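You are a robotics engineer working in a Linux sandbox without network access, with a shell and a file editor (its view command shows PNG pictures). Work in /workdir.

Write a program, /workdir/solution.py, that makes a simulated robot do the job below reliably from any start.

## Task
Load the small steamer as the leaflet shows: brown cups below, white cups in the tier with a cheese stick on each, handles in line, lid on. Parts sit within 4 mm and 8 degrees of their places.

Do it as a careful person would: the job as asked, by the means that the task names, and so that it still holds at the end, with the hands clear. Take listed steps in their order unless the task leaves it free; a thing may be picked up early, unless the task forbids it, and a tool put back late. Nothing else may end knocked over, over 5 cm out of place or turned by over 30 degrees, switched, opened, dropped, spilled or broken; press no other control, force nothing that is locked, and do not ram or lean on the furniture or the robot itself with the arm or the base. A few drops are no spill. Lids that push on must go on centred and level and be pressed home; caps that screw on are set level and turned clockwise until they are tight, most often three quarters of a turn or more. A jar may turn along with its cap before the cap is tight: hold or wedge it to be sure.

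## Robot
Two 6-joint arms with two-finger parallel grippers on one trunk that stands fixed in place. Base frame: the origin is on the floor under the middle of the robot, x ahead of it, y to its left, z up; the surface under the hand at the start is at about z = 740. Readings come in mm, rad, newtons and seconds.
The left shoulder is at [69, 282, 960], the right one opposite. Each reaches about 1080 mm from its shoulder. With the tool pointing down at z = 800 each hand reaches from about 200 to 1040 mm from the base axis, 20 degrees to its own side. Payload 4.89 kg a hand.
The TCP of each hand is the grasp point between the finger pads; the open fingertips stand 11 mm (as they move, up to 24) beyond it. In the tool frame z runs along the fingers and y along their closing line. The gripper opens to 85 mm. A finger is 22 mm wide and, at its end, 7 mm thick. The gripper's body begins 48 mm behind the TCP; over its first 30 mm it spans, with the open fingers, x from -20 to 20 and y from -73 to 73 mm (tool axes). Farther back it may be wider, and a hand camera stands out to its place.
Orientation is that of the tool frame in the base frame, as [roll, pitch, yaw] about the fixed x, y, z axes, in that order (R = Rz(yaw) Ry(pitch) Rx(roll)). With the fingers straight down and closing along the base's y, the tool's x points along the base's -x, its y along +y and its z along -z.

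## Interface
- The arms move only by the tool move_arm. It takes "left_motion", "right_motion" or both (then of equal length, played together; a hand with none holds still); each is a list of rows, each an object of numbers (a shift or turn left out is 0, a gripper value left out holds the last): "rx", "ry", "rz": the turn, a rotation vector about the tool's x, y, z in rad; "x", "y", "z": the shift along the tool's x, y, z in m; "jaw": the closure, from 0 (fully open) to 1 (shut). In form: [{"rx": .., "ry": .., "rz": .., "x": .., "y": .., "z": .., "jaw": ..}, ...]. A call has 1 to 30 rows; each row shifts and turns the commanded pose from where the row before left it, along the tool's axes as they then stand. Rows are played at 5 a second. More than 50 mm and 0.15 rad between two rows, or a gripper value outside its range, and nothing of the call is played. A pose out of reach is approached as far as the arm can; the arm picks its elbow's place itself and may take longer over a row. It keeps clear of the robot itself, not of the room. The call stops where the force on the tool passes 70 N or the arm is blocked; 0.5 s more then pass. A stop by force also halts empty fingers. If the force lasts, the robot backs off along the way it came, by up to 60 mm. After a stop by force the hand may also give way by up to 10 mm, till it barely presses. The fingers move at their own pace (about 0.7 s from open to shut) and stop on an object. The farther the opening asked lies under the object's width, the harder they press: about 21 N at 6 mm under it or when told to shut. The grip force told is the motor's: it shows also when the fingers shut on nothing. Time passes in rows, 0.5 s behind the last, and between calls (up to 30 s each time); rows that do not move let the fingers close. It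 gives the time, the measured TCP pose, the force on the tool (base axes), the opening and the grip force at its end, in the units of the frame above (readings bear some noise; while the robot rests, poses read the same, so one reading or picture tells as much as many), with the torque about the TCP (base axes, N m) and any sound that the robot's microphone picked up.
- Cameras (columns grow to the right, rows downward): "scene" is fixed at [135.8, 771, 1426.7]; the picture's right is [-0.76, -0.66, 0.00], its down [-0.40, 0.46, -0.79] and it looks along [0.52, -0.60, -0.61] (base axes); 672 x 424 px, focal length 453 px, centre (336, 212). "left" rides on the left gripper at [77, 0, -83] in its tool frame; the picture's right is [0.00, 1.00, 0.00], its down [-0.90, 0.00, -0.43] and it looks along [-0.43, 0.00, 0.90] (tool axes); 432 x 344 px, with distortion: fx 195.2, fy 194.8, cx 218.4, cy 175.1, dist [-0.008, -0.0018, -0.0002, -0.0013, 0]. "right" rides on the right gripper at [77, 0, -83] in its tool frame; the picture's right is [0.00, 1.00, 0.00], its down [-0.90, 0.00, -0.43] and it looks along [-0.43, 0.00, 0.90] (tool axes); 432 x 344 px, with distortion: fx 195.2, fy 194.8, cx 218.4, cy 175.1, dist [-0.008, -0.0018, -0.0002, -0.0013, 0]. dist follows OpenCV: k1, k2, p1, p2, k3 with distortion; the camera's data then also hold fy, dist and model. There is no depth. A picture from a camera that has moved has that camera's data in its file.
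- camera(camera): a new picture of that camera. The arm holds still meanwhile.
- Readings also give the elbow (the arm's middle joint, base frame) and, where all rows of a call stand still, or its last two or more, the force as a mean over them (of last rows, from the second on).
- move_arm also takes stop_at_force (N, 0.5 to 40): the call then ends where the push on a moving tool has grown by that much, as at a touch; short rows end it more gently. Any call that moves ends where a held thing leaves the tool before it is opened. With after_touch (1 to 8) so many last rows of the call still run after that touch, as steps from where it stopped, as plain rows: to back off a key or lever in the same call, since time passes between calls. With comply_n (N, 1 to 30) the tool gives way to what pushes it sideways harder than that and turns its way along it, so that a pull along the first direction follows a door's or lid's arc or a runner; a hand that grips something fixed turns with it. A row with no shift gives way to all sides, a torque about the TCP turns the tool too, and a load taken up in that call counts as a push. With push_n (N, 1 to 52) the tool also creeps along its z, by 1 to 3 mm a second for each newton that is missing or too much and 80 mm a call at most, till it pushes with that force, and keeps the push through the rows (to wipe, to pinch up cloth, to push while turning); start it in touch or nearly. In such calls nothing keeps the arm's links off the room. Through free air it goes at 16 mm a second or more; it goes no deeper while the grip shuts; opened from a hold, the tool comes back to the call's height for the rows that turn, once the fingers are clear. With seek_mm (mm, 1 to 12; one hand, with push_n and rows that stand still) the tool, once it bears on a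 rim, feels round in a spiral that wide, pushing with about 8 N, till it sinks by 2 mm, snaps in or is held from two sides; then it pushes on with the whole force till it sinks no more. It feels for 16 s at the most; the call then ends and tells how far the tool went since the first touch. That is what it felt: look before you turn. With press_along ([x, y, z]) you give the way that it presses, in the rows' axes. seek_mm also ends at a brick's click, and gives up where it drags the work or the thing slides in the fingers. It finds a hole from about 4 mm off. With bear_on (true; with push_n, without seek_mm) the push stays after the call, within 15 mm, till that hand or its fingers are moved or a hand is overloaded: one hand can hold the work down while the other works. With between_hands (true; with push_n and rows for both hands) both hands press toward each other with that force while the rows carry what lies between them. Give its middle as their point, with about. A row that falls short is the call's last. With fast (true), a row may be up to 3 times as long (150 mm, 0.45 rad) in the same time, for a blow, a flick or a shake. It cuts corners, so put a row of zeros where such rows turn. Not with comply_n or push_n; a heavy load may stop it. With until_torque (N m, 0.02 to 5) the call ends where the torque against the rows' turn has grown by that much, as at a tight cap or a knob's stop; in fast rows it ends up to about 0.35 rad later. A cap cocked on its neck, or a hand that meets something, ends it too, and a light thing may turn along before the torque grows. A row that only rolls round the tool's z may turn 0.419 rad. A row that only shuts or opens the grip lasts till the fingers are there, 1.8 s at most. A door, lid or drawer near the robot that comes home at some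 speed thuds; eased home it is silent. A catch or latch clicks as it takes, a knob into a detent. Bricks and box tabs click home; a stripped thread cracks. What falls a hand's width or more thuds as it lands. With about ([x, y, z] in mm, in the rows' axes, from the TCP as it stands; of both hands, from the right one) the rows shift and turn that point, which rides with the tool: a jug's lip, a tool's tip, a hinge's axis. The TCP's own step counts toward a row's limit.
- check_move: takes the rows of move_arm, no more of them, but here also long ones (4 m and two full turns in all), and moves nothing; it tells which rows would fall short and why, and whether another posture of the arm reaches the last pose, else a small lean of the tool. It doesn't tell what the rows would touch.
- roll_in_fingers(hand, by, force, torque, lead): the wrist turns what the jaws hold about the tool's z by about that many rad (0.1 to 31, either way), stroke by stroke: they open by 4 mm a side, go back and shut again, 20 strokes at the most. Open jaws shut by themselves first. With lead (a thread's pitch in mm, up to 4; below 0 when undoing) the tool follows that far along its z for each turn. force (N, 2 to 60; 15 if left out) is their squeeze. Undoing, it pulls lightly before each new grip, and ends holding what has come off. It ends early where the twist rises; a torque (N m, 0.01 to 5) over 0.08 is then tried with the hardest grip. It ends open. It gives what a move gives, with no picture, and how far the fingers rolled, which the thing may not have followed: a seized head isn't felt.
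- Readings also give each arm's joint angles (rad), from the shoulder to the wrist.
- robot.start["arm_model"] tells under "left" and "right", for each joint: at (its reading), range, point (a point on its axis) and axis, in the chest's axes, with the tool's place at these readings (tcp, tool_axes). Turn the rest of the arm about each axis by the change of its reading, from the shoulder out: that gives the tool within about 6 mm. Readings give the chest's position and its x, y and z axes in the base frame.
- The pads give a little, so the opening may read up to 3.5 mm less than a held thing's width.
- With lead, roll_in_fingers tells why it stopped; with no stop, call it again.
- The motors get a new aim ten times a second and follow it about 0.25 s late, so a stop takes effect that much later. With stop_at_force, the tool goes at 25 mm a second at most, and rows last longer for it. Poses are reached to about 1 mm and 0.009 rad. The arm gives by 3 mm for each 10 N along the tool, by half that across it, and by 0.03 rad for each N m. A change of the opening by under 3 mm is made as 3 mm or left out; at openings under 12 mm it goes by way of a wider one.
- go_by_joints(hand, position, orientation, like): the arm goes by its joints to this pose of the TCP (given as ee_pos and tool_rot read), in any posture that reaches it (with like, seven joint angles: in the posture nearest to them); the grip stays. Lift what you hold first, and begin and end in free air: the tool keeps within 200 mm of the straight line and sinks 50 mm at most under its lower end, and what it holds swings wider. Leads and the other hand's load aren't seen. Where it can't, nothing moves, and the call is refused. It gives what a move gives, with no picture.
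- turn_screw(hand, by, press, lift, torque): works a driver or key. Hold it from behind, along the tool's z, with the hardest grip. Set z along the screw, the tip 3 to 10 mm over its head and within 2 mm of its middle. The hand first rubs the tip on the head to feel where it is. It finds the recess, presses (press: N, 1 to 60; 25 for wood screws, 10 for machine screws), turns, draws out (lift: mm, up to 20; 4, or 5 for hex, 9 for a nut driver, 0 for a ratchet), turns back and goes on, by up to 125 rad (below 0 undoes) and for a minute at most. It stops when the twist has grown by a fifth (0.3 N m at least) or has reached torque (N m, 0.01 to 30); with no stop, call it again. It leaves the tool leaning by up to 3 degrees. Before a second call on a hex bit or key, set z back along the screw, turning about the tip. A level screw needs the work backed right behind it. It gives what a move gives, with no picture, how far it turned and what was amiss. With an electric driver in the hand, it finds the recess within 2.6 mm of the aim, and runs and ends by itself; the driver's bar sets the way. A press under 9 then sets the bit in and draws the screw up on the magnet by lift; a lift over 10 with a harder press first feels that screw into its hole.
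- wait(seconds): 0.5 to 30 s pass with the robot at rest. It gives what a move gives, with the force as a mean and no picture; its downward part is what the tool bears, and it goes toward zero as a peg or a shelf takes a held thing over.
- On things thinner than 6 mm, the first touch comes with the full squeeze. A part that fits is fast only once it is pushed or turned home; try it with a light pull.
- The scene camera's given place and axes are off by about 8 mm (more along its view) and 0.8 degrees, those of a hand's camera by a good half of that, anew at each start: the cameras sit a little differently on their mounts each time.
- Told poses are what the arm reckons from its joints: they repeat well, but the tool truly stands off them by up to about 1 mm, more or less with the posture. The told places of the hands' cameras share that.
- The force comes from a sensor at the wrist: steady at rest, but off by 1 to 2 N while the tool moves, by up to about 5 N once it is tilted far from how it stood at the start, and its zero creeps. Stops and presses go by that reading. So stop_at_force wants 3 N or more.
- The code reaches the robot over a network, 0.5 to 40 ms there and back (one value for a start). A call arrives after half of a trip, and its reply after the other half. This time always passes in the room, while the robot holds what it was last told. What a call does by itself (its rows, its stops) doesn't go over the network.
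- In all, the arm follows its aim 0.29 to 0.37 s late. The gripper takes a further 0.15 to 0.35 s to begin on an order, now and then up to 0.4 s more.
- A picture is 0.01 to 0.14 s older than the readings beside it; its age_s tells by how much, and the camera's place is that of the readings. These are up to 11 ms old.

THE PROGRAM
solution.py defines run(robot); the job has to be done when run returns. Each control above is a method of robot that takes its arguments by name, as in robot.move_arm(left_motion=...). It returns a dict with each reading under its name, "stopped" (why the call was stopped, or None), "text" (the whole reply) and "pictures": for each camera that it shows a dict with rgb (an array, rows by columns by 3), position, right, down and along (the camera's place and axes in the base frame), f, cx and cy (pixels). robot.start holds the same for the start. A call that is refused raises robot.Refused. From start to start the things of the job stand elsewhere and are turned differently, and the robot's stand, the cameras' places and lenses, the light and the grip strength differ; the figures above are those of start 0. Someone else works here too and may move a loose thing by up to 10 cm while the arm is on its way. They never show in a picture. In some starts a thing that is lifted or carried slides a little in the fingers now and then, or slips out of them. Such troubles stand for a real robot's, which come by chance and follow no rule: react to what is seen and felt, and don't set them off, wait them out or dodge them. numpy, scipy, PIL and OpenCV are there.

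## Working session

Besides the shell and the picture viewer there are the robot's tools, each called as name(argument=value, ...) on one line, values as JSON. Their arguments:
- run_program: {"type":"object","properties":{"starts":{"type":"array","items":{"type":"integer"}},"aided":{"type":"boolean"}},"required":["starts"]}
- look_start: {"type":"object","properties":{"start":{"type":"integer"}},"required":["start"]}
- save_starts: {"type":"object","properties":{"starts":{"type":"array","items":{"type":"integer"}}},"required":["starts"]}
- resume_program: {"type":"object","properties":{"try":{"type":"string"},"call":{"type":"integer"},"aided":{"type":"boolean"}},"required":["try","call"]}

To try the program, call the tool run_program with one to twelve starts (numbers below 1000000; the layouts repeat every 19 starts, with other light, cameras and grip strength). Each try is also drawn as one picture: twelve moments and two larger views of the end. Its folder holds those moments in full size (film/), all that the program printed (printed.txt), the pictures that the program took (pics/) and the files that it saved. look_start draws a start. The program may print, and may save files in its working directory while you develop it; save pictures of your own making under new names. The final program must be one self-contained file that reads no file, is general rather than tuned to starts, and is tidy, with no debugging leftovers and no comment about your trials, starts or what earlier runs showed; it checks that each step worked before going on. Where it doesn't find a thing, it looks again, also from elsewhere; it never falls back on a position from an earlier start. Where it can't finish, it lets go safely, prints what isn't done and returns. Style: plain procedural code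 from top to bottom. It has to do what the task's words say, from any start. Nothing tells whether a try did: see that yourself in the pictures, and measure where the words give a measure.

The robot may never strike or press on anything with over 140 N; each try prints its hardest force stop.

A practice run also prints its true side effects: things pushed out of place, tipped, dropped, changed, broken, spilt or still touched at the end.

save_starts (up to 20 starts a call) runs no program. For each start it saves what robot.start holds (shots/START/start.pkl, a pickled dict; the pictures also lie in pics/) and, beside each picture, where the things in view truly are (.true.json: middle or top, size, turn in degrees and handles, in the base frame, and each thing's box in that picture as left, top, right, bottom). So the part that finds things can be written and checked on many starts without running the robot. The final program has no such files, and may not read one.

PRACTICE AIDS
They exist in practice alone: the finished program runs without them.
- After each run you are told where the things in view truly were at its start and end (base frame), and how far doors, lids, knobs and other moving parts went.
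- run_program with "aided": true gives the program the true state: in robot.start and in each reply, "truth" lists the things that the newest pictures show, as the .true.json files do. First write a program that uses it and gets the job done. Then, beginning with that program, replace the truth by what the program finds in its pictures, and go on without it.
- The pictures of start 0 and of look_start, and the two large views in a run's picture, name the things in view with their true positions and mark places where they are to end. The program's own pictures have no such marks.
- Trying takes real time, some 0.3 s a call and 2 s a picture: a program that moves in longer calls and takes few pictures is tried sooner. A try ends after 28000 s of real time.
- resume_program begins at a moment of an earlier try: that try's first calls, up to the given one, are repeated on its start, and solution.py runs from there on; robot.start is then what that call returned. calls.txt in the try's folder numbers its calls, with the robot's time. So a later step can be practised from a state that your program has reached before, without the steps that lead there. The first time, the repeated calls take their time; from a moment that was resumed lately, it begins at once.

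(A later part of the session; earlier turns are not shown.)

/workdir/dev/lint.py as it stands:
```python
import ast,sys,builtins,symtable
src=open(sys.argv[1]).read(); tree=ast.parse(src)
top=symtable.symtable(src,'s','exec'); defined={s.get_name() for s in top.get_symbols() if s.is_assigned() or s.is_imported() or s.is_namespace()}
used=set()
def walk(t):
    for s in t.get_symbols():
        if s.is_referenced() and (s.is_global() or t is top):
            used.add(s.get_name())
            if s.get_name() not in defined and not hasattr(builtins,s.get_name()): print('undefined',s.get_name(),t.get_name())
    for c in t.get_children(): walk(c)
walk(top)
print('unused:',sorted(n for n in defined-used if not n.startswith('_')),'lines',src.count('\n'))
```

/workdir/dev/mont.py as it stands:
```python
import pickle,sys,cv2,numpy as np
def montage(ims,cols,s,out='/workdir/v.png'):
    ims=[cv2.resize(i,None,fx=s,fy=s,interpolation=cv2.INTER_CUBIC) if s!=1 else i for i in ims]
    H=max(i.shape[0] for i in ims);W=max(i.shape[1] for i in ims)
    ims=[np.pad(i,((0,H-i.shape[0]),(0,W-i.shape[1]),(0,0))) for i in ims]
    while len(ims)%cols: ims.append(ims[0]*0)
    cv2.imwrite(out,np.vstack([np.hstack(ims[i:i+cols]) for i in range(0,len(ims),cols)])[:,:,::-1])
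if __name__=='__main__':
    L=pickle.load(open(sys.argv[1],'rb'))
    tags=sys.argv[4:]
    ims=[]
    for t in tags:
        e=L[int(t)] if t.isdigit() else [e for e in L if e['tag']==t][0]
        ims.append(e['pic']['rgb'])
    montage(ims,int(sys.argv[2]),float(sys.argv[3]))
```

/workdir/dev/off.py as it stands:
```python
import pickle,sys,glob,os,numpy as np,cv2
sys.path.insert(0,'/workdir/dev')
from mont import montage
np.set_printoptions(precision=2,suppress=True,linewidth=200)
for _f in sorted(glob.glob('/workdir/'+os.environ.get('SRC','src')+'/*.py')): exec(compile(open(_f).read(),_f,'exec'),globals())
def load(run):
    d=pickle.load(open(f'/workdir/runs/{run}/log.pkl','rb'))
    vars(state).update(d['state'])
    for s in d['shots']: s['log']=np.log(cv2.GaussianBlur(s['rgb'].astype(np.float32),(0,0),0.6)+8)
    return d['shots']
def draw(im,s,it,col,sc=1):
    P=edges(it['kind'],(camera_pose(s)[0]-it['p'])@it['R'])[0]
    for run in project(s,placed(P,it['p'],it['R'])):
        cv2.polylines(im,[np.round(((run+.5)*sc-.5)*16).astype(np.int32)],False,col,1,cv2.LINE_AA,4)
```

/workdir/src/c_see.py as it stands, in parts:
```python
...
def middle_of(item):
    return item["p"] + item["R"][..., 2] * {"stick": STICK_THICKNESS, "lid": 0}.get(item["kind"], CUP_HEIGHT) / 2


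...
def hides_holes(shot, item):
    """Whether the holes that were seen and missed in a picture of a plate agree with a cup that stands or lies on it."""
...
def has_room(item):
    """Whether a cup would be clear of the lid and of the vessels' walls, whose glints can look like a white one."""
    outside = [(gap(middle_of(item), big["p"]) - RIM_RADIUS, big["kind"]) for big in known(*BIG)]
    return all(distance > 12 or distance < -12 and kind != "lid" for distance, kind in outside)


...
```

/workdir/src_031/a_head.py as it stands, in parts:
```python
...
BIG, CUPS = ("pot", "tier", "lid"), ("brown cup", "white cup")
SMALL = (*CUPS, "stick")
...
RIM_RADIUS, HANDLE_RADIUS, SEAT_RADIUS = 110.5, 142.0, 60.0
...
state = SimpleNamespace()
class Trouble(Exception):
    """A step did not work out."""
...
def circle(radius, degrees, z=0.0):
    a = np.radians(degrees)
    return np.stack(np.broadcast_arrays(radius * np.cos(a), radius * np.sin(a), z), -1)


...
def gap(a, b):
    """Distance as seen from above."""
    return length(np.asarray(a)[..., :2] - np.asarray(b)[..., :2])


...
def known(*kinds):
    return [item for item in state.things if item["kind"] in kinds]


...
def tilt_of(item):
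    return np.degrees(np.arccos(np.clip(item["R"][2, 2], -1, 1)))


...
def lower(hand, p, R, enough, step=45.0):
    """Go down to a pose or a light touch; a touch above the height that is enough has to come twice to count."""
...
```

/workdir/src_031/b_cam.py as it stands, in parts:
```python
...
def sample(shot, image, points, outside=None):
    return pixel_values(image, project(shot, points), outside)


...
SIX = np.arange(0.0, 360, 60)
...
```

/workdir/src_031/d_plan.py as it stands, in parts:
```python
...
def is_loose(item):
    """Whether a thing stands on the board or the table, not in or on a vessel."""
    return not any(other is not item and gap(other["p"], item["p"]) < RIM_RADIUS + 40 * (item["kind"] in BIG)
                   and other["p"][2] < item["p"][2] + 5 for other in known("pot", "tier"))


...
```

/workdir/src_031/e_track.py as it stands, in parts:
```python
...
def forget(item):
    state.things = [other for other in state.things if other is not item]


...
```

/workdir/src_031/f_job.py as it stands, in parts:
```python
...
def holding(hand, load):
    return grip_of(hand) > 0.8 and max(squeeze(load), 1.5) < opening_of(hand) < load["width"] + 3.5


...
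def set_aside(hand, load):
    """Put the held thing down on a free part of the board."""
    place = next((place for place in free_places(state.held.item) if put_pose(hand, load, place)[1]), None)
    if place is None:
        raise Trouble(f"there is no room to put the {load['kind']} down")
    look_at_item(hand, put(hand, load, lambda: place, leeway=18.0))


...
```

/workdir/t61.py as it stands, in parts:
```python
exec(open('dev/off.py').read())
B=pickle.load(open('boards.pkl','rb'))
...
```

```bash
cd /workdir && sed -n 83,150p runs/031_start59/trace.txt | cut -c1-190; cat runs/031_start59/printed.txt | tail -30 | cut -c1-400
```

```text
[192 s45 447]       tier [872.5 -62.1 870.5] 0 err[ 0.7 -0.1 -0.1] yaw-0 tilt 0/0 GOAL d[-0.3  1.  -0.3] yaw+0.5
[192 s45 447] PICK right white cup [ 648.6 -231.7  752. ] handicap 0.04 tilt 20 w 48.6
[195 s46 451]   item [ 0.7 -0.5  0. ] white cup [ 649.3 -232.2  752. ] [0.48, 1.0] err[ 0.3 -0.2  0. ] tilt 0/0 
[198 s46 460]   jaw 41.1 -> 48.0 26.4 N z 789.8 F [0.2, 0.7, 0.7]
[200 s46 462]   STOP row 2 (right hand): the held thing left the  [646.4, -232.4, 917.3] [-0.8, 0.7, 0.0] 37.6
[200 s46 463] TROUBLE the right hand did not get to [922. -92. 993.]: stopped in row 2 (right hand): the held thing left the tool; the commanded pose is now the measured one
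[200 s46 463] RECOVER
[202 s47 466]   meas True [-1.   0.2  0. ] err[-0.5  0.3  0.5] tilt 0/0 [np.float64(0.39), np.float32(1.0)]
[202 s47 466]   insp lid [ 872.5 -367.7  752. ] 0 err[-0.5  0.3  0.5] tilt 0/0 
[205 s48 480]   meas True [-0.5 -0.5  0.1] err[-0.  -0.6  0. ] yaw-0 tilt 0/0 [66, 67, 66]
[205 s48 480]   insp tier [872.  -62.6 870.6] 0 err[-0.  -0.6  0. ] yaw-0 tilt 0/0 GOAL d[-0.6  0.9 -0.3] yaw+0.5
[240 s63 601]   + NEW white cup [ 798.  -200.2  770.3] [0.82, 1.0] err[ 74.6 120.6   5.6] tilt 81/0
[240 s63 601] PICK right white cup [ 633.5 -347.5  752. ] handicap 0.04 tilt 20 w 48.6
[243 s64 609]   item [-0.6  0.4  0. ] white cup [ 632.8 -347.   752. ] [0.52, 1.0] err[-0.2 -0.   0. ] tilt 0/0 
[246 s64 617]   jaw 41.1 -> 49.6 26.0 N z 790.1 F [-0.2, -0.2, 0.8]
[250 s65 624]   load [-0.  0. -0.] [ 0.  0. -0.] white cup [923.4 -92.  957.1] [0.62, 0.67] err[-0.7  0.   1.1] tilt 0/0
[250 s65 624]   meas True [0.9 0.2 0.1] err[ 0.8 -0.5  0.1] yaw-0 tilt 0/0 [22, 18, 18]
[254 s65 632]   jaw 54.6 -> 54.8 0.2 N z 909.4 F [-0.6, 0.2, 1.0]
[257 s66 635]   meas True [-0.3 -0.1 -0.2] err[ 0.5 -0.6 -0.1] yaw-0 tilt 0/0 [33, 31, 31]
[257 s66 635]   item [ 0.7 -1.  -0.2] white cup [925.5 -93.5 870.5] [0.59, 1.0] err[ 0.5 -0.5 -0.5] tilt 0/0 GOAL d[ 1.1 -0.8  0. ] yaw+0.0
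[257 s66 635] PICK right white cup [ 615.3 -477.9  752. ] handicap 0.06 tilt 25 w 48.6
[261 s67 647]   item [ 0.6 -0.1  0. ] white cup [ 615.9 -478.   752. ] [0.45, 0.99] err[-0.1 -1.   0. ] tilt 0/0 
[264 s67 656]   jaw 41.1 -> 48.8 26.5 N z 789.8 F [-0.2, 0.2, 1.0]
[268 s68 663]   load [ 0. -0. -0.] [ 0. -0. -0.] white cup [924.8 -31.8 954.3] [0.67, 0.72] err[-0.2  0.1  0.3] tilt 0/0
[268 s68 663]   meas True [-0.   0.4 -0. ] err[ 0.5 -0.1 -0.1] yaw-0 tilt 0/0 [18, 17, 17]
[272 s68 672]   jaw 54.6 -> 54.8 0.0 N z 908.8 F [0.3, 0.7, 0.7]
[275 s69 674]   meas True [0.2 0.1 0.3] err[ 0.7 -0.   0.2] yaw-0 tilt 0/0 [24, 22, 22]
[275 s69 674]   item [ 1.  -0.3  0.3] white cup [925.5 -32.5 870.8] [0.68, 1.0] err[ 0.5 -0.5 -0.2] tilt 0/0 GOAL d[ 0.7 -0.3  0. ] yaw-0.0
[275 s69 674] PICK right white cup [ 698.8 -470.6  752. ] handicap 0.0 tilt 5 w 48.6
[278 s70 680]   item [0.  0.4 0. ] white cup [ 698.8 -470.2  752. ] [0.58, 1.0] err[ -24.2 -164.2    0. ] tilt 0/0 
[281 s70 688]   jaw 41.1 -> 49.2 26.7 N z 790.0 F [1.0, 0.0, 0.1]
[282 s70 688]   STOP row 5 (right hand): the held thing left the  [698.4, -470.3, 857.9] [0.7, 0.2, -0.3] 41.6
[283 s70 691] TROUBLE the white cup has slipped out
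[283 s70 691] RECOVER
[286 s71 694]   meas True [1.1 0.7 0. ] err[0.6 1.  0.5] tilt 0/0 [np.float64(0.4), np.float32(1.0)]
[286 s71 694]   + NEW white cup [ 665.4 -480.5  770.3] [0.58, 0.95] err[ -44.6 -167.5    5.6] tilt 81/0
[286 s71 694]   - GONE white cup [ 798.  -200.2  770.3] [0.82, 1.0] err[ 74.6 120.6   5.6] tilt 81/0
[286 s71 694]   insp lid [ 873.6 -367.   752. ] 0 err[0.6 1.  0.5] tilt 0/0 
[289 s72 710]   meas True [-0.6 -0.8  0.2] err[ 0.1 -0.8  0.4] yaw-0 tilt 0/0 [50, 51, 50]
[289 s72 710]   insp tier [872.1 -62.8 871. ] 0 err[ 0.1 -0.8  0.4] yaw-0 tilt 0/0 GOAL d[-0.6  0.9 -0.3] yaw+0.5
[321 s86 810]   + NEW white cup [769.2  49.7 770.3] [0.65, 0.82] err[-156.2   66.9 -113.4] tilt 81/0
[321 s86 810] PICK right white cup [ 723.2 -306.2  752. ] handicap 0.0 tilt 5 w 48.6
[325 s87 824]   item [ 0.2 -0.2  0. ] white cup [ 723.4 -306.4  752. ] [0.58, 1.0] err[ 0.4 -0.4  0. ] tilt 0/0 
[328 s87 832]   jaw 41.1 -> 49.2 25.7 N z 789.8 F [1.1, 0.0, 0.4]
[332 s88 838]   load [ 0. -0. -0.] [-0. -0.  0.] white cup [ 871.3 -122.   955.6] [0.65, 0.68] err[ 0.3 -0.   0.6] tilt 0/0
[332 s88 838]   meas True [ 0.4  0.4 -0.3] err[ 0.5 -0.4  0.1] yaw-0 tilt 0/0 [47, 42, 40]
[336 s88 847]   jaw 54.6 -> 55.2 0.1 N z 908.8 F [0.6, -0.1, 0.2]
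[339 s89 849]   meas True [ 0.1  0.2 -0.6] err[ 0.6 -0.2 -0.5] yaw-0 tilt 0/0 [41, 43, 41]
[339 s89 849]   item [ 1.  -0.9 -0.6] white cup [ 873.4 -123.3  870.1] [0.63, 0.96] err[ 0.4 -0.3 -0.9] tilt 0/0 GOAL d[ 1.  -1.1  0. ] yaw-0.0
[339 s89 849] PICK right white cup [ 722.5 -386.7  752. ] handicap 0.42 tilt 35 w 48.6
[342 s90 855]   item [-0.1 -0.1  0. ] white cup [ 722.4 -386.8  752. ] [0.56, 1.0] err[-150.6 -263.8 -119. ] tilt 0/0 
[345 s90 862]   jaw 41.1 -> 48.0 26.1 N z 795.5 F [0.0, 1.1, 1.2]
[349 s91 869]   load [-0.  0.  0.] [-0. -0. -0.] white cup [872.1  -1.4 955.8] [0.66, 0.69] err[-53.   30.5  84.8] tilt 0/0
[349 s91 869]   meas False [0. 0. 0.] err[ 0.6 -0.2 -0.5] yaw-0 tilt 0/0 [6, 6, 5]
[353 s91 878]   LOWER 2 calls; over enough 0.3 step 1.0
[354 s91 879]   jaw 54.6 -> 55.2 0.0 N z 914.5 F [1.2, 0.7, 0.2]
[357 s92 882]   meas True [ 0.3 -0.1  0.2] err[ 1.  -0.2 -0.3] yaw-0 tilt 0/0 [13, 13, 13]
[357 s92 882]   item [ 0.5 -0.1  0.2] white cup [873.5  -2.3 870.3] [0.68, 1.0] err[-51.5  29.7  -0.7] tilt 0/0 GOAL d[ 0.4 -0.1  0. ] yaw-0.0
[357 s92 882] PICK right white cup [ 691.2 -466.6  752. ] handicap 0.02 tilt 10 w 48.6
[360 s93 889]   item [ 0.4 -0.1  0. ] white cup [ 691.6 -466.7  752. ] [0.45, 1.0] err[-181.4 -343.7 -119. ] tilt 0/0 
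[363 s93 897]   jaw 41.1 -> 49.6 26.2 N z 790.4 F [0.1, -0.6, 0.6]
[367 s94 903]   load [-0. -0.  0.] [-0. -0. -0.] white cup [820.6 -92.5 955.4] [0.44, 0.45] err[-52.4  30.5  84.4] tilt 0/0
[367 s94 903]   meas True [-0.3  0.3 -0.6] err[ 0.7  0.  -0.9] yaw-0 tilt 0/0 [23, 15, 14]
[371 s94 912]   LOWER 2 calls; over enough 0.3 step 1.0
[372 s94 913]   jaw 54.6 -> 54.5 0.0 N z 909.3 F [-0.1, -0.5, 0.5]
[375 s95 916]   meas True [ 0.4 -0.2  0.3] err[ 1.1 -0.2 -0.6] yaw-0 tilt 0/0 [20, 21, 19]
[375 s95 916]   item [ 0.6 -0.8  0.3] white cup [821.2 -92.6 870. ] [0.55, 1.0] err[-51.8  30.4  -1. ] tilt 0/0 GOAL d[ 0.2 -0.6  0. ] yaw-0.0
[375 s95 916] TROUBLE no white cup can be gripped
Trouble: the brown cup has slipped out.
Trouble: the right hand did not get to [922. -92. 993.]: stopped in row 2 (right hand): the held thing left the tool; the commanded pose is now the measured one.
Trouble: the white cup has slipped out.
Trouble: no white cup can be gripped.
Trouble: no white cup can be gripped.
Trouble: no white cup can be gripped.
Trouble: no white cup can be gripped.
Trouble: no white cup can be gripped.
Trouble: no white cup can be gripped.
Trouble: no white cup can be gripped.
Trouble: no white cup can be gripped.
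Stopped: placing the white cup keeps failing. Not done: white cup, stick, lid.
cpu 332.2
```

```bash
cd /workdir && export OMP_NUM_THREADS=1 OPENBLAS_NUM_THREADS=1 && cat > t63.py <<'E'
exec(open('dev/off.py').read())
S=load(sys.argv[1])
ims=[]
for i in map(int,sys.argv[2:]):
    s=S[i]; im=s['rgb'].copy()
    state.mount=s['mount']
    for it in S[min(i+1,len(S)-1)]['things']:
        if it['kind'] in SMALL: draw(im,s,it,(255,0,255))
    cv2.putText(im,f"{i} {s['tag'][-14:]}",(3,14),0,.45,(255,255,0),1)
    ims.append(im)
while len(ims)%3: ims.append(ims[0]*0)
cv2.imwrite('v.png',np.vstack([np.hstack(ims[k:k+3]) for k in range(0,len(ims),3)])[...,::-1])
E
rm -f v.png; python3 t63.py 031_start59 46 47 48 62 63 64 69 70 71 72 85 86
```

```text
(no output)
```

View /workdir/v.png

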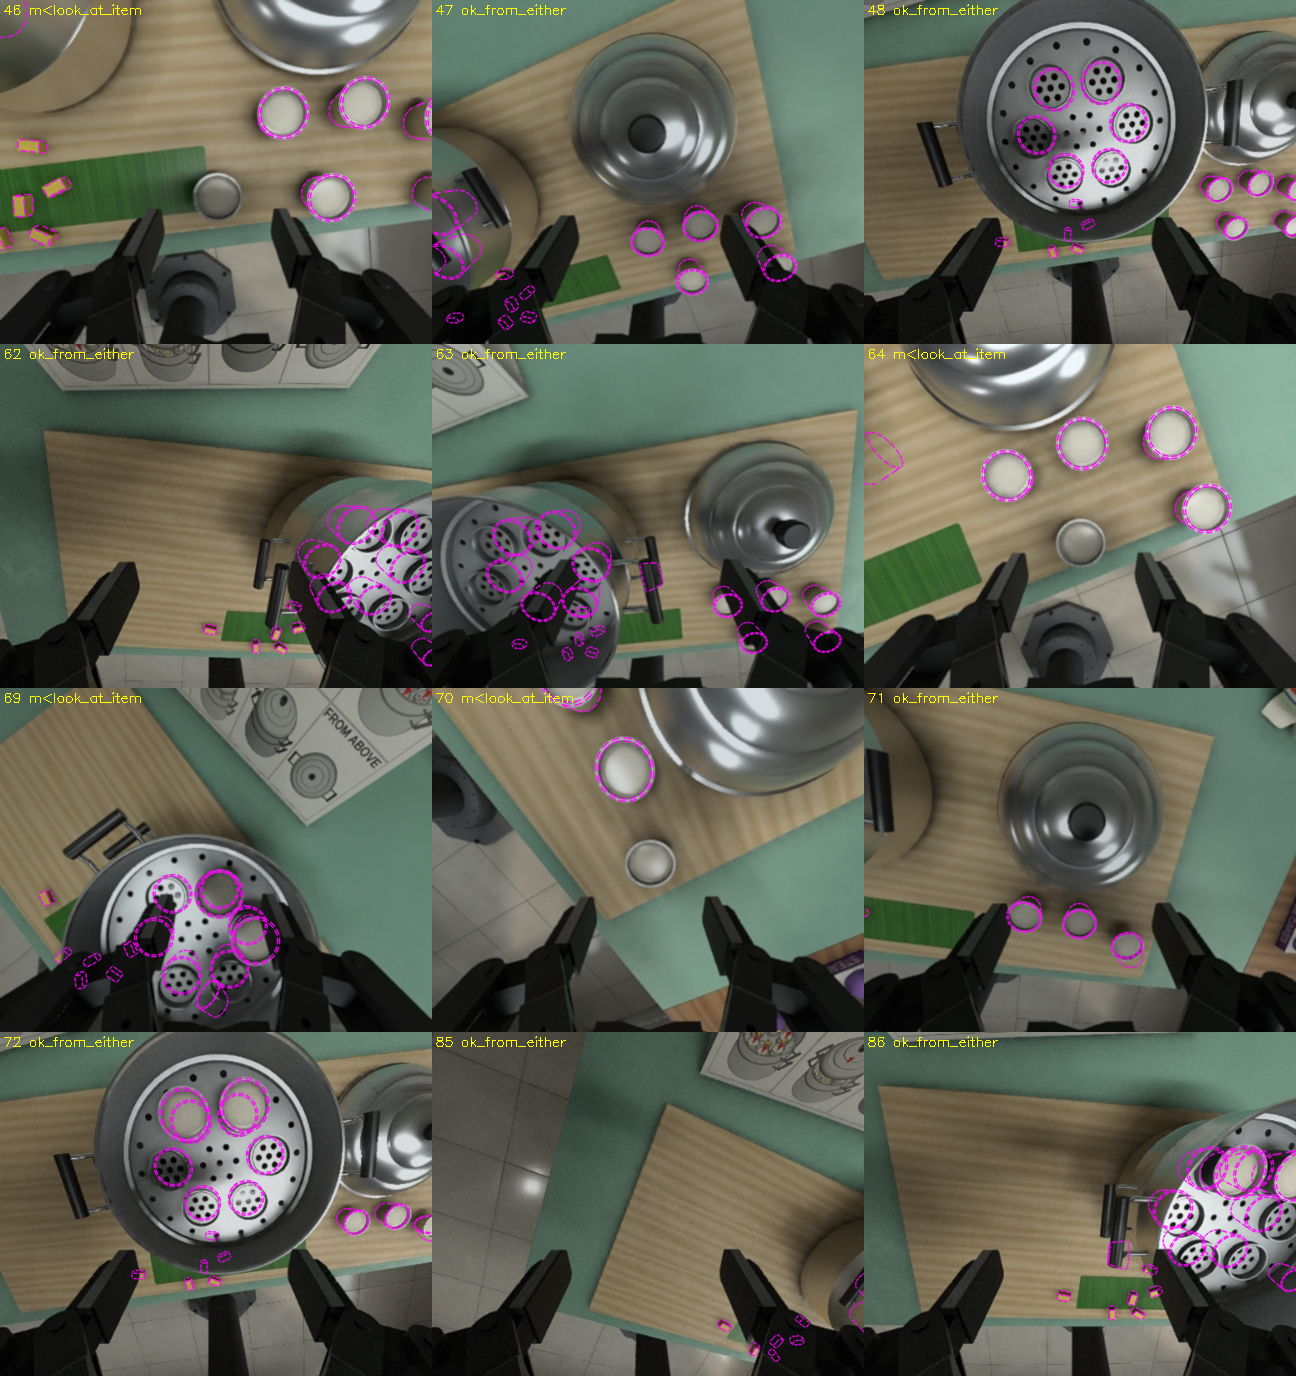

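```bash
cd /workdir && for r in runs/022_* runs/029_* runs/030_* runs/031_*; do awk -v r=$(basename $r) '/PICK/{pk=$0} /jaw/{jz=$0} /left the/ && /STOP/{ split(pk,a,"PICK"); split(jz,b," z "); print r, substr(a[2],1,42), "| z0", substr(b[2],1,6), "|", substr($0, index($0,"row"),6), substr($0,index($0,"left the")+9,26); want=1} /NEW/&&want{print "        ->", substr($0,index($0,"NEW"),100); want=0}' $r/trace.txt; done | cut -c1-170
```

```text
022_start23  left white cup [ 621.3 -332.5  752. ] han | z0 795.5  | row 6  t [722.0, -187.5, 927.9] [
        -> NEW white cup [ 660.7 -170.   752. ] [0.61, 1.0] err[ 0.7  0.  -0. ] tilt 0/0
022_start26  left white cup [613.  -35.9 752. ] handic | z0 790.2  | row 2  t [612.8, -37.3, 918.7] [-
        -> NEW white cup [620.5 -14.4 752. ] [0.61, 1.0] err[ 19.5 232.6  -0. ] tilt 0/0
022_start26  left white cup [620.5 -14.4 752. ] handic | z0 789.8  | row 5  t [618.6, -14.9, 873.7] [0
        -> NEW white cup [627.1 -25.1 752. ] [0.57, 1.0] err[ 26.1 221.9  -0. ] tilt 0/0
029_start30  right stick [ 585.9 -124.   752. ] handic | z0 924.2  | row 1   [585.9, -124.7, 779.3] [0
029_start30  right stick [ 689.1 -125.6  752. ] handic | z0 924.3  | row 1   [688.9, -126.6, 780.4] [0
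029_start34  right stick [646.4  -4.2 752. ] handicap  | z0 924.8  | row 1   [646.4, -14.1, 779.4] [-0
029_start34  left stick [660.4 168.3 752. ] handicap 0 | z0 779.1  | row 4  t [661.4, 170.2, 839.3] [0
        -> NEW stick [656.1 171.1 752. ] [0.88, 0.78] err[-5.9  1.1  0.5] yaw-6 tilt 0/0
029_start34  left stick [632.5 234.5 752. ] handicap 0 | z0 778.7  | row 2  t [632.2, 233.6, 805.6] [-
        -> NEW stick [632.3 234.  752. ] [0.79, 1.0] err[-29.7  64.    0.5] yaw-29 tilt 0/0
029_start35  left stick [613.9  25.6 752. ] handicap 0 | z0 779.1  | row 9  t [775.0, 50.2, 980.0] [-0
        -> NEW stick [727.7  44.6 752. ] [0.84, 1.0] err[-0.3 -0.4  0.5] yaw+1 tilt 0/0
029_start37  left stick [638.1 -57.  752. ] handicap 0 | z0 779.8  | row 2  t [638.0, -58.0, 816.1] [-
        -> NEW stick [639.5 -56.4 752. ] [0.81, 1.0] err[ 14.5 -60.4   0.5] yaw-25 tilt 0/0
029_start37  right lid [ 878.9 -227.1  752. ] handicap | z0 863.3  | row 5   [878.8, -234.2, 1058.9] [
030_start39  left brown cup [622.3 390.7 752. ] handic | z0 789.7  | row 5  t [717.2, 297.8, 916.7] [-
        -> NEW brown cup [743.5 315.9 752. ] [0.89, 0.79] err[-1.5 -0.1 -0. ] tilt 0/0
030_start40  right white cup [ 723.6 -306.4  752. ] ha | z0 789.9  | row 2   [724.0, -306.6, 917.9] [0
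        -> NEW white cup [ 727.7 -309.   752. ] [0.65, 1.0] err[-0.3 -0.   0. ] tilt 0/0
030_start40  right stick [630.2  28.6 752. ] handicap  | z0 779.6  | row 5   [629.3, 29.1, 840.4] [-0.
        -> NEW stick [630.6  28.3 752. ] [0.76, 1.0] err[-34.4  36.3   0.5] yaw+22 tilt 0/0
030_start41  right stick [608.6  -2.1 752. ] handicap  | z0 779.9  | row 2   [609.7, -0.5, 908.6] [-0.
        -> NEW stick [609.3  -0.3 752. ] [0.71, 1.0] err[-0.7 -1.3  0.5] yaw+1 tilt 0/0
030_start41  right stick [608.6  70.4 752. ] handicap  | z0 778.7  | row 5   [609.6, 69.2, 839.0] [-0.
        -> NEW stick [614.   74.8 752. ] [0.73, 0.99] err[-1.  -0.2 -0.5] yaw-7 tilt 0/90
030_start43  left stick [ 524.6 -161.9  752. ] handica | z0 779.7  | row 5  t [524.9, -161.0, 839.8] [
        -> NEW stick [ 524.6 -161.5  752. ] [0.76, 1.0] err[-36.4 -59.5   0.5] yaw-25 tilt 0/0
030_start43  left stick [572.3 101.7 752. ] handicap 0 | z0 779.2  | row 4  t [572.3, 102.6, 839.8] [-
        -> NEW stick [572.4 102.1 752. ] [0.9, 1.0] err[ 0.4 -0.9  0.5] yaw-2 tilt 0/0
030_start43  right stick [ 561.  -101.9  752. ] handic | z0 779.2  | row 1   [561.0, -103.3, 779.3] [2
030_start43  left stick [571.1 102.9 752. ] handicap 0 | z0 924.0  | row 1  t [572.8, 102.0, 780.3] [-
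030_start48  right lid [ 928.4 -227.5  752. ] handicap | z0 861.1  | row 4   [926.5, -233.1, 993.4] [0
030_start50  right white cup [ 579.7 -475.3  752. ] ha | z0 790.1  | row 5   [578.0, -475.3, 865.9] [-
        -> NEW white cup [ 582.7 -485.1  752. ] [0.35, 1.0] err[-0.3 -0.1  0. ] tilt 0/0
031_start44  right stick [644.2 160.1 752. ] handicap  | z0 914.5  | row 1   [646.2, 157.0, 780.5] [0.
031_start52  left stick [663.7 102.2 752. ] handicap 0 | z0 780.7  | row 4  t [662.8, 103.9, 840.7] [0
        -> NEW stick [663.6 101.3 752. ] [0.86, 1.0] err[-0.4 -0.7  0.5] yaw+0 tilt 0/0
031_start53  left brown cup [652.2 372.8 752. ] handic | z0 789.7  | row 4  t [649.7, 372.8, 865.0] [0
        -> NEW brown cup [652.5 371.3 752. ] [0.8, 0.61] err[ 0.5  0.3 -0. ] tilt 0/0
031_start54  left stick [665.7 186.1 752. ] handicap 0 | z0 780.5  | row 4  t [663.9, 186.5, 839.2] [1
        -> NEW stick [644.8 193.2 752. ] [0.71, 1.0] err[-0.2  0.2  0.5] yaw-1 tilt 0/0
031_start54  right lid [ 878.7 -277.   752. ] handicap | z0 864.3  | row 3   [874.8, -277.8, 898.8] [1
031_start57  left stick [514.9 197.9 752. ] handicap 0 | z0 779.6  | row 2  t [514.0, 197.6, 809.2] [0
        -> NEW stick [514.8 197.9 752. ] [0.81, 1.0] err[-0.2 -0.1  0.5] yaw-3 tilt 0/0
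031_start57  right stick [549.   49.2 752. ] handicap  | z0 780.3  | row 1   [547.2, 49.9, 795.1] [-0.
031_start59  right brown cup [728.7 181.7 752. ] handi | z0 789.9  | row 5   [726.2, 182.8, 868.6] [0.
        -> NEW brown cup [731.7 206.3 752. ] [0.88, 0.78] err[-0.3  0.3  0. ] tilt 0/0
031_start59  right white cup [ 648.6 -231.7  752. ] ha | z0 789.8  | row 2   [646.4, -232.4, 917.3] [-
        -> NEW white cup [ 798.  -200.2  770.3] [0.82, 1.0] err[ 74.6 120.6   5.6] tilt 81/0
031_start59  right white cup [ 698.8 -470.6  752. ] ha | z0 790.0  | row 5   [698.4, -470.3, 857.9] [0
        -> NEW white cup [ 665.4 -480.5  770.3] [0.58, 0.95] err[ -44.6 -167.5    5.6] tilt 81/0
```

```bash
cd /workdir && export OMP_NUM_THREADS=1 OPENBLAS_NUM_THREADS=1 && cat > t64.py <<'E'
exec(open('dev/off.py').read())
for d in sorted(glob.glob('runs/0[23][0-9]_start*')):
    r=os.path.basename(d)
    if not os.path.exists(d+'/log.pkl'): continue
    L=pickle.load(open(d+'/log.pkl','rb')); S=L['shots']; vars(state).update(L['state'])
    done=set()
    for i,s in enumerate(S[:-1]):
        for it in S[i+1]['things']:
            if it['kind']=='white cup' and tilt_of(it)>45 and tuple(it['p']) not in done:
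                done.add(tuple(it['p']))
                s['log']=np.log(cv2.GaussianBlur(s['rgb'].astype(np.float32),(0,0),0.6)+8); state.mount=s['mount']
                light=s['log'].mean(-1)
                v=sample(s,light,(middle_of(it)+np.vstack([circle(12,np.arange(0,360,30)),circle(5,SIX)]))[None])[0]-np.median(light)
                print(r,i,it['p'].round(0),np.percentile(v,[10,50,90]).round(2))
E
python3 t64.py
```

```text
022_start23 53 [830. 324. 770.] [-1.58 -0.22 -0.14]
022_start23 56 [845. 318. 770.] [-1.58 -0.35 -0.11]
022_start23 61 [845. 319. 770.] [-1.59 -0.34 -0.09]
022_start23 69 [844. 318. 770.] [-1.54 -0.69 -0.14]
022_start23 73 [ 680. -244.  770.] [0.31 0.38 0.43]
022_start25 18 [ 595. -344.  758.] [0.28 0.41 0.49]
022_start25 42 [ 595. -347.  758.] [0.21 0.41 0.5 ]
022_start25 48 [ 595. -346.  758.] [-0.37  0.28  0.37]
022_start27 18 [ 499. -167.  758.] [0.31 0.41 0.49]
022_start27 50 [ 501. -167.  758.] [0.16 0.3  0.44]
022_start27 53 [ 501. -166.  758.] [0.51 0.58 0.64]
022_start27 56 [ 502. -167.  758.] [0.27 0.35 0.44]
028_start2 26 [ 603. -166.  758.] [0.59 0.65 0.67]
028_start2 68 [ 601. -181.  758.] [0.52 0.56 0.58]
030_start44 20 [ 596. -344.  758.] [0.14 0.24 0.33]
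030_start44 63 [ 596. -344.  758.] [0.13 0.24 0.33]
030_start46 18 [ 501. -166.  758.] [0.4  0.56 0.63]
030_start46 45 [ 501. -167.  758.] [0.33 0.47 0.58]
030_start46 48 [ 501. -168.  758.] [0.75 0.81 0.83]
030_start46 51 [ 501. -167.  758.] [0.46 0.55 0.62]
030_start46 60 [ 501. -167.  758.] [-0.19  0.44  0.47]
030_start46 61 [ 501. -167.  758.] [-0.19  0.44  0.47]
031_start44 20 [ 597. -345.  758.] [0.14 0.24 0.33]
031_start44 63 [ 596. -345.  758.] [0.13 0.25 0.32]
031_start58 81 [533. -58. 770.] [-0.93 -0.32 -0.28]
031_start58 100 [ 523. -288.  770.] [-0.83 -0.32 -0.28]
031_start58 157 [578. -87. 770.] [-1.16 -0.97 -0.73]
031_start58 180 [ 536. -190.  770.] [-0.5  -0.44 -0.3 ]
031_start58 180 [ 506. -265.  770.] [0.02 0.08 0.12]
031_start58 181 [ 496. -158.  770.] [0.05 0.14 0.21]
031_start58 200 [ 512. -270.  770.] [0.14 0.17 0.18]
031_start58 225 [531. -53. 770.] [-1.19 -0.35 -0.29]
031_start59 63 [ 798. -200.  770.] [-0.96 -0.73 -0.56]
031_start59 71 [ 665. -481.  770.] [-0.18  0.26  0.3 ]
031_start59 86 [769.  50. 770.] [-0.94 -0.3  -0.05]
```

```bash
cd /workdir && python3 - <<'E'
import sys; sys.path.insert(0,'dev'); from ed import F
with F('c_see') as rep:
    rep('''def has_room(item):
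    """Whether a cup would be clear of the lid and of the vessels' walls, whose glints can look like a white one."""
    outside = [(gap(middle_of(item), big["p"]) - RIM_RADIUS, big["kind"]) for big in known(*BIG)]
    return all(distance > 12 or distance < -12 and kind != "lid" for distance, kind in outside)
''','''def is_mirage(shot, cup):
    """Whether a white cup is but a glint on the lid or on a vessel's wall, a part of a bare plate, or a handle."""
    outside = [(gap(middle_of(cup), big["p"]) - RIM_RADIUS, big["kind"]) for big in known(*BIG)]
    glint = any(distance < 12 and (distance > -12 or kind == "lid") for distance, kind in outside)
    light = shot["log"].mean(-1)
    dark = sample(shot, light, middle_of(cup) + circle(10, SIX[None])).mean() < np.median(light) - 0.25
    return glint or dark and tilt_of(cup) > 45 or not is_loose(cup) and not hides_holes(shot, cup)
''')
    rep('''        possible = kind != "white cup" or has_room(item) and (is_loose(item) or hides_holes(shot, item))
''','''        possible = kind != "white cup" or not is_mirage(shot, item)
''')
with F('f_job') as rep:
    rep('''    above = {"stick": 5, "tier": 14, "lid": 14}.get(kind, 7)
''','''    above, below = {"stick": (5, 4), "tier": (14, 14), "lid": (14, 14)}.get(kind, (7, 14))
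''')
    rep('''        height = lower(hand, p - 4 * Z, R, p[2] + 1.5, 0.6 if kind == "stick" else 1.0)
    if not holding(hand, load) or height > p[2] + leeway:
''','''        height = lower(hand, p - below * Z, R, p[2] + 1.5, 0.6 if kind == "stick" else 1.0)
    if not holding(hand, load) or not -12 < height - p[2] < leeway:
''')
    rep('''                return set_aside(hand, load)
    raise Trouble(f"no {items[0]['kind']} can be gripped")
''','''                return set_aside(hand, load)
    for item in filter(is_loose, items):
        forget(item)
    raise Trouble(f"no {items[0]['kind']} can be gripped")
''')
    rep('''    """Stand one of the things upright on a free part of the board, where it can be taken anew."""''',
        '''    """Stand one of the things on a free part of the board, to be taken anew; else they are to be looked for anew."""''')
E
sh build.sh; cat build.sh
```

```text
unused: [] lines 1771
cd /workdir && cat src/*.py dev/wrap.py > solution.py && python3 dev/lint.py solution.py
```

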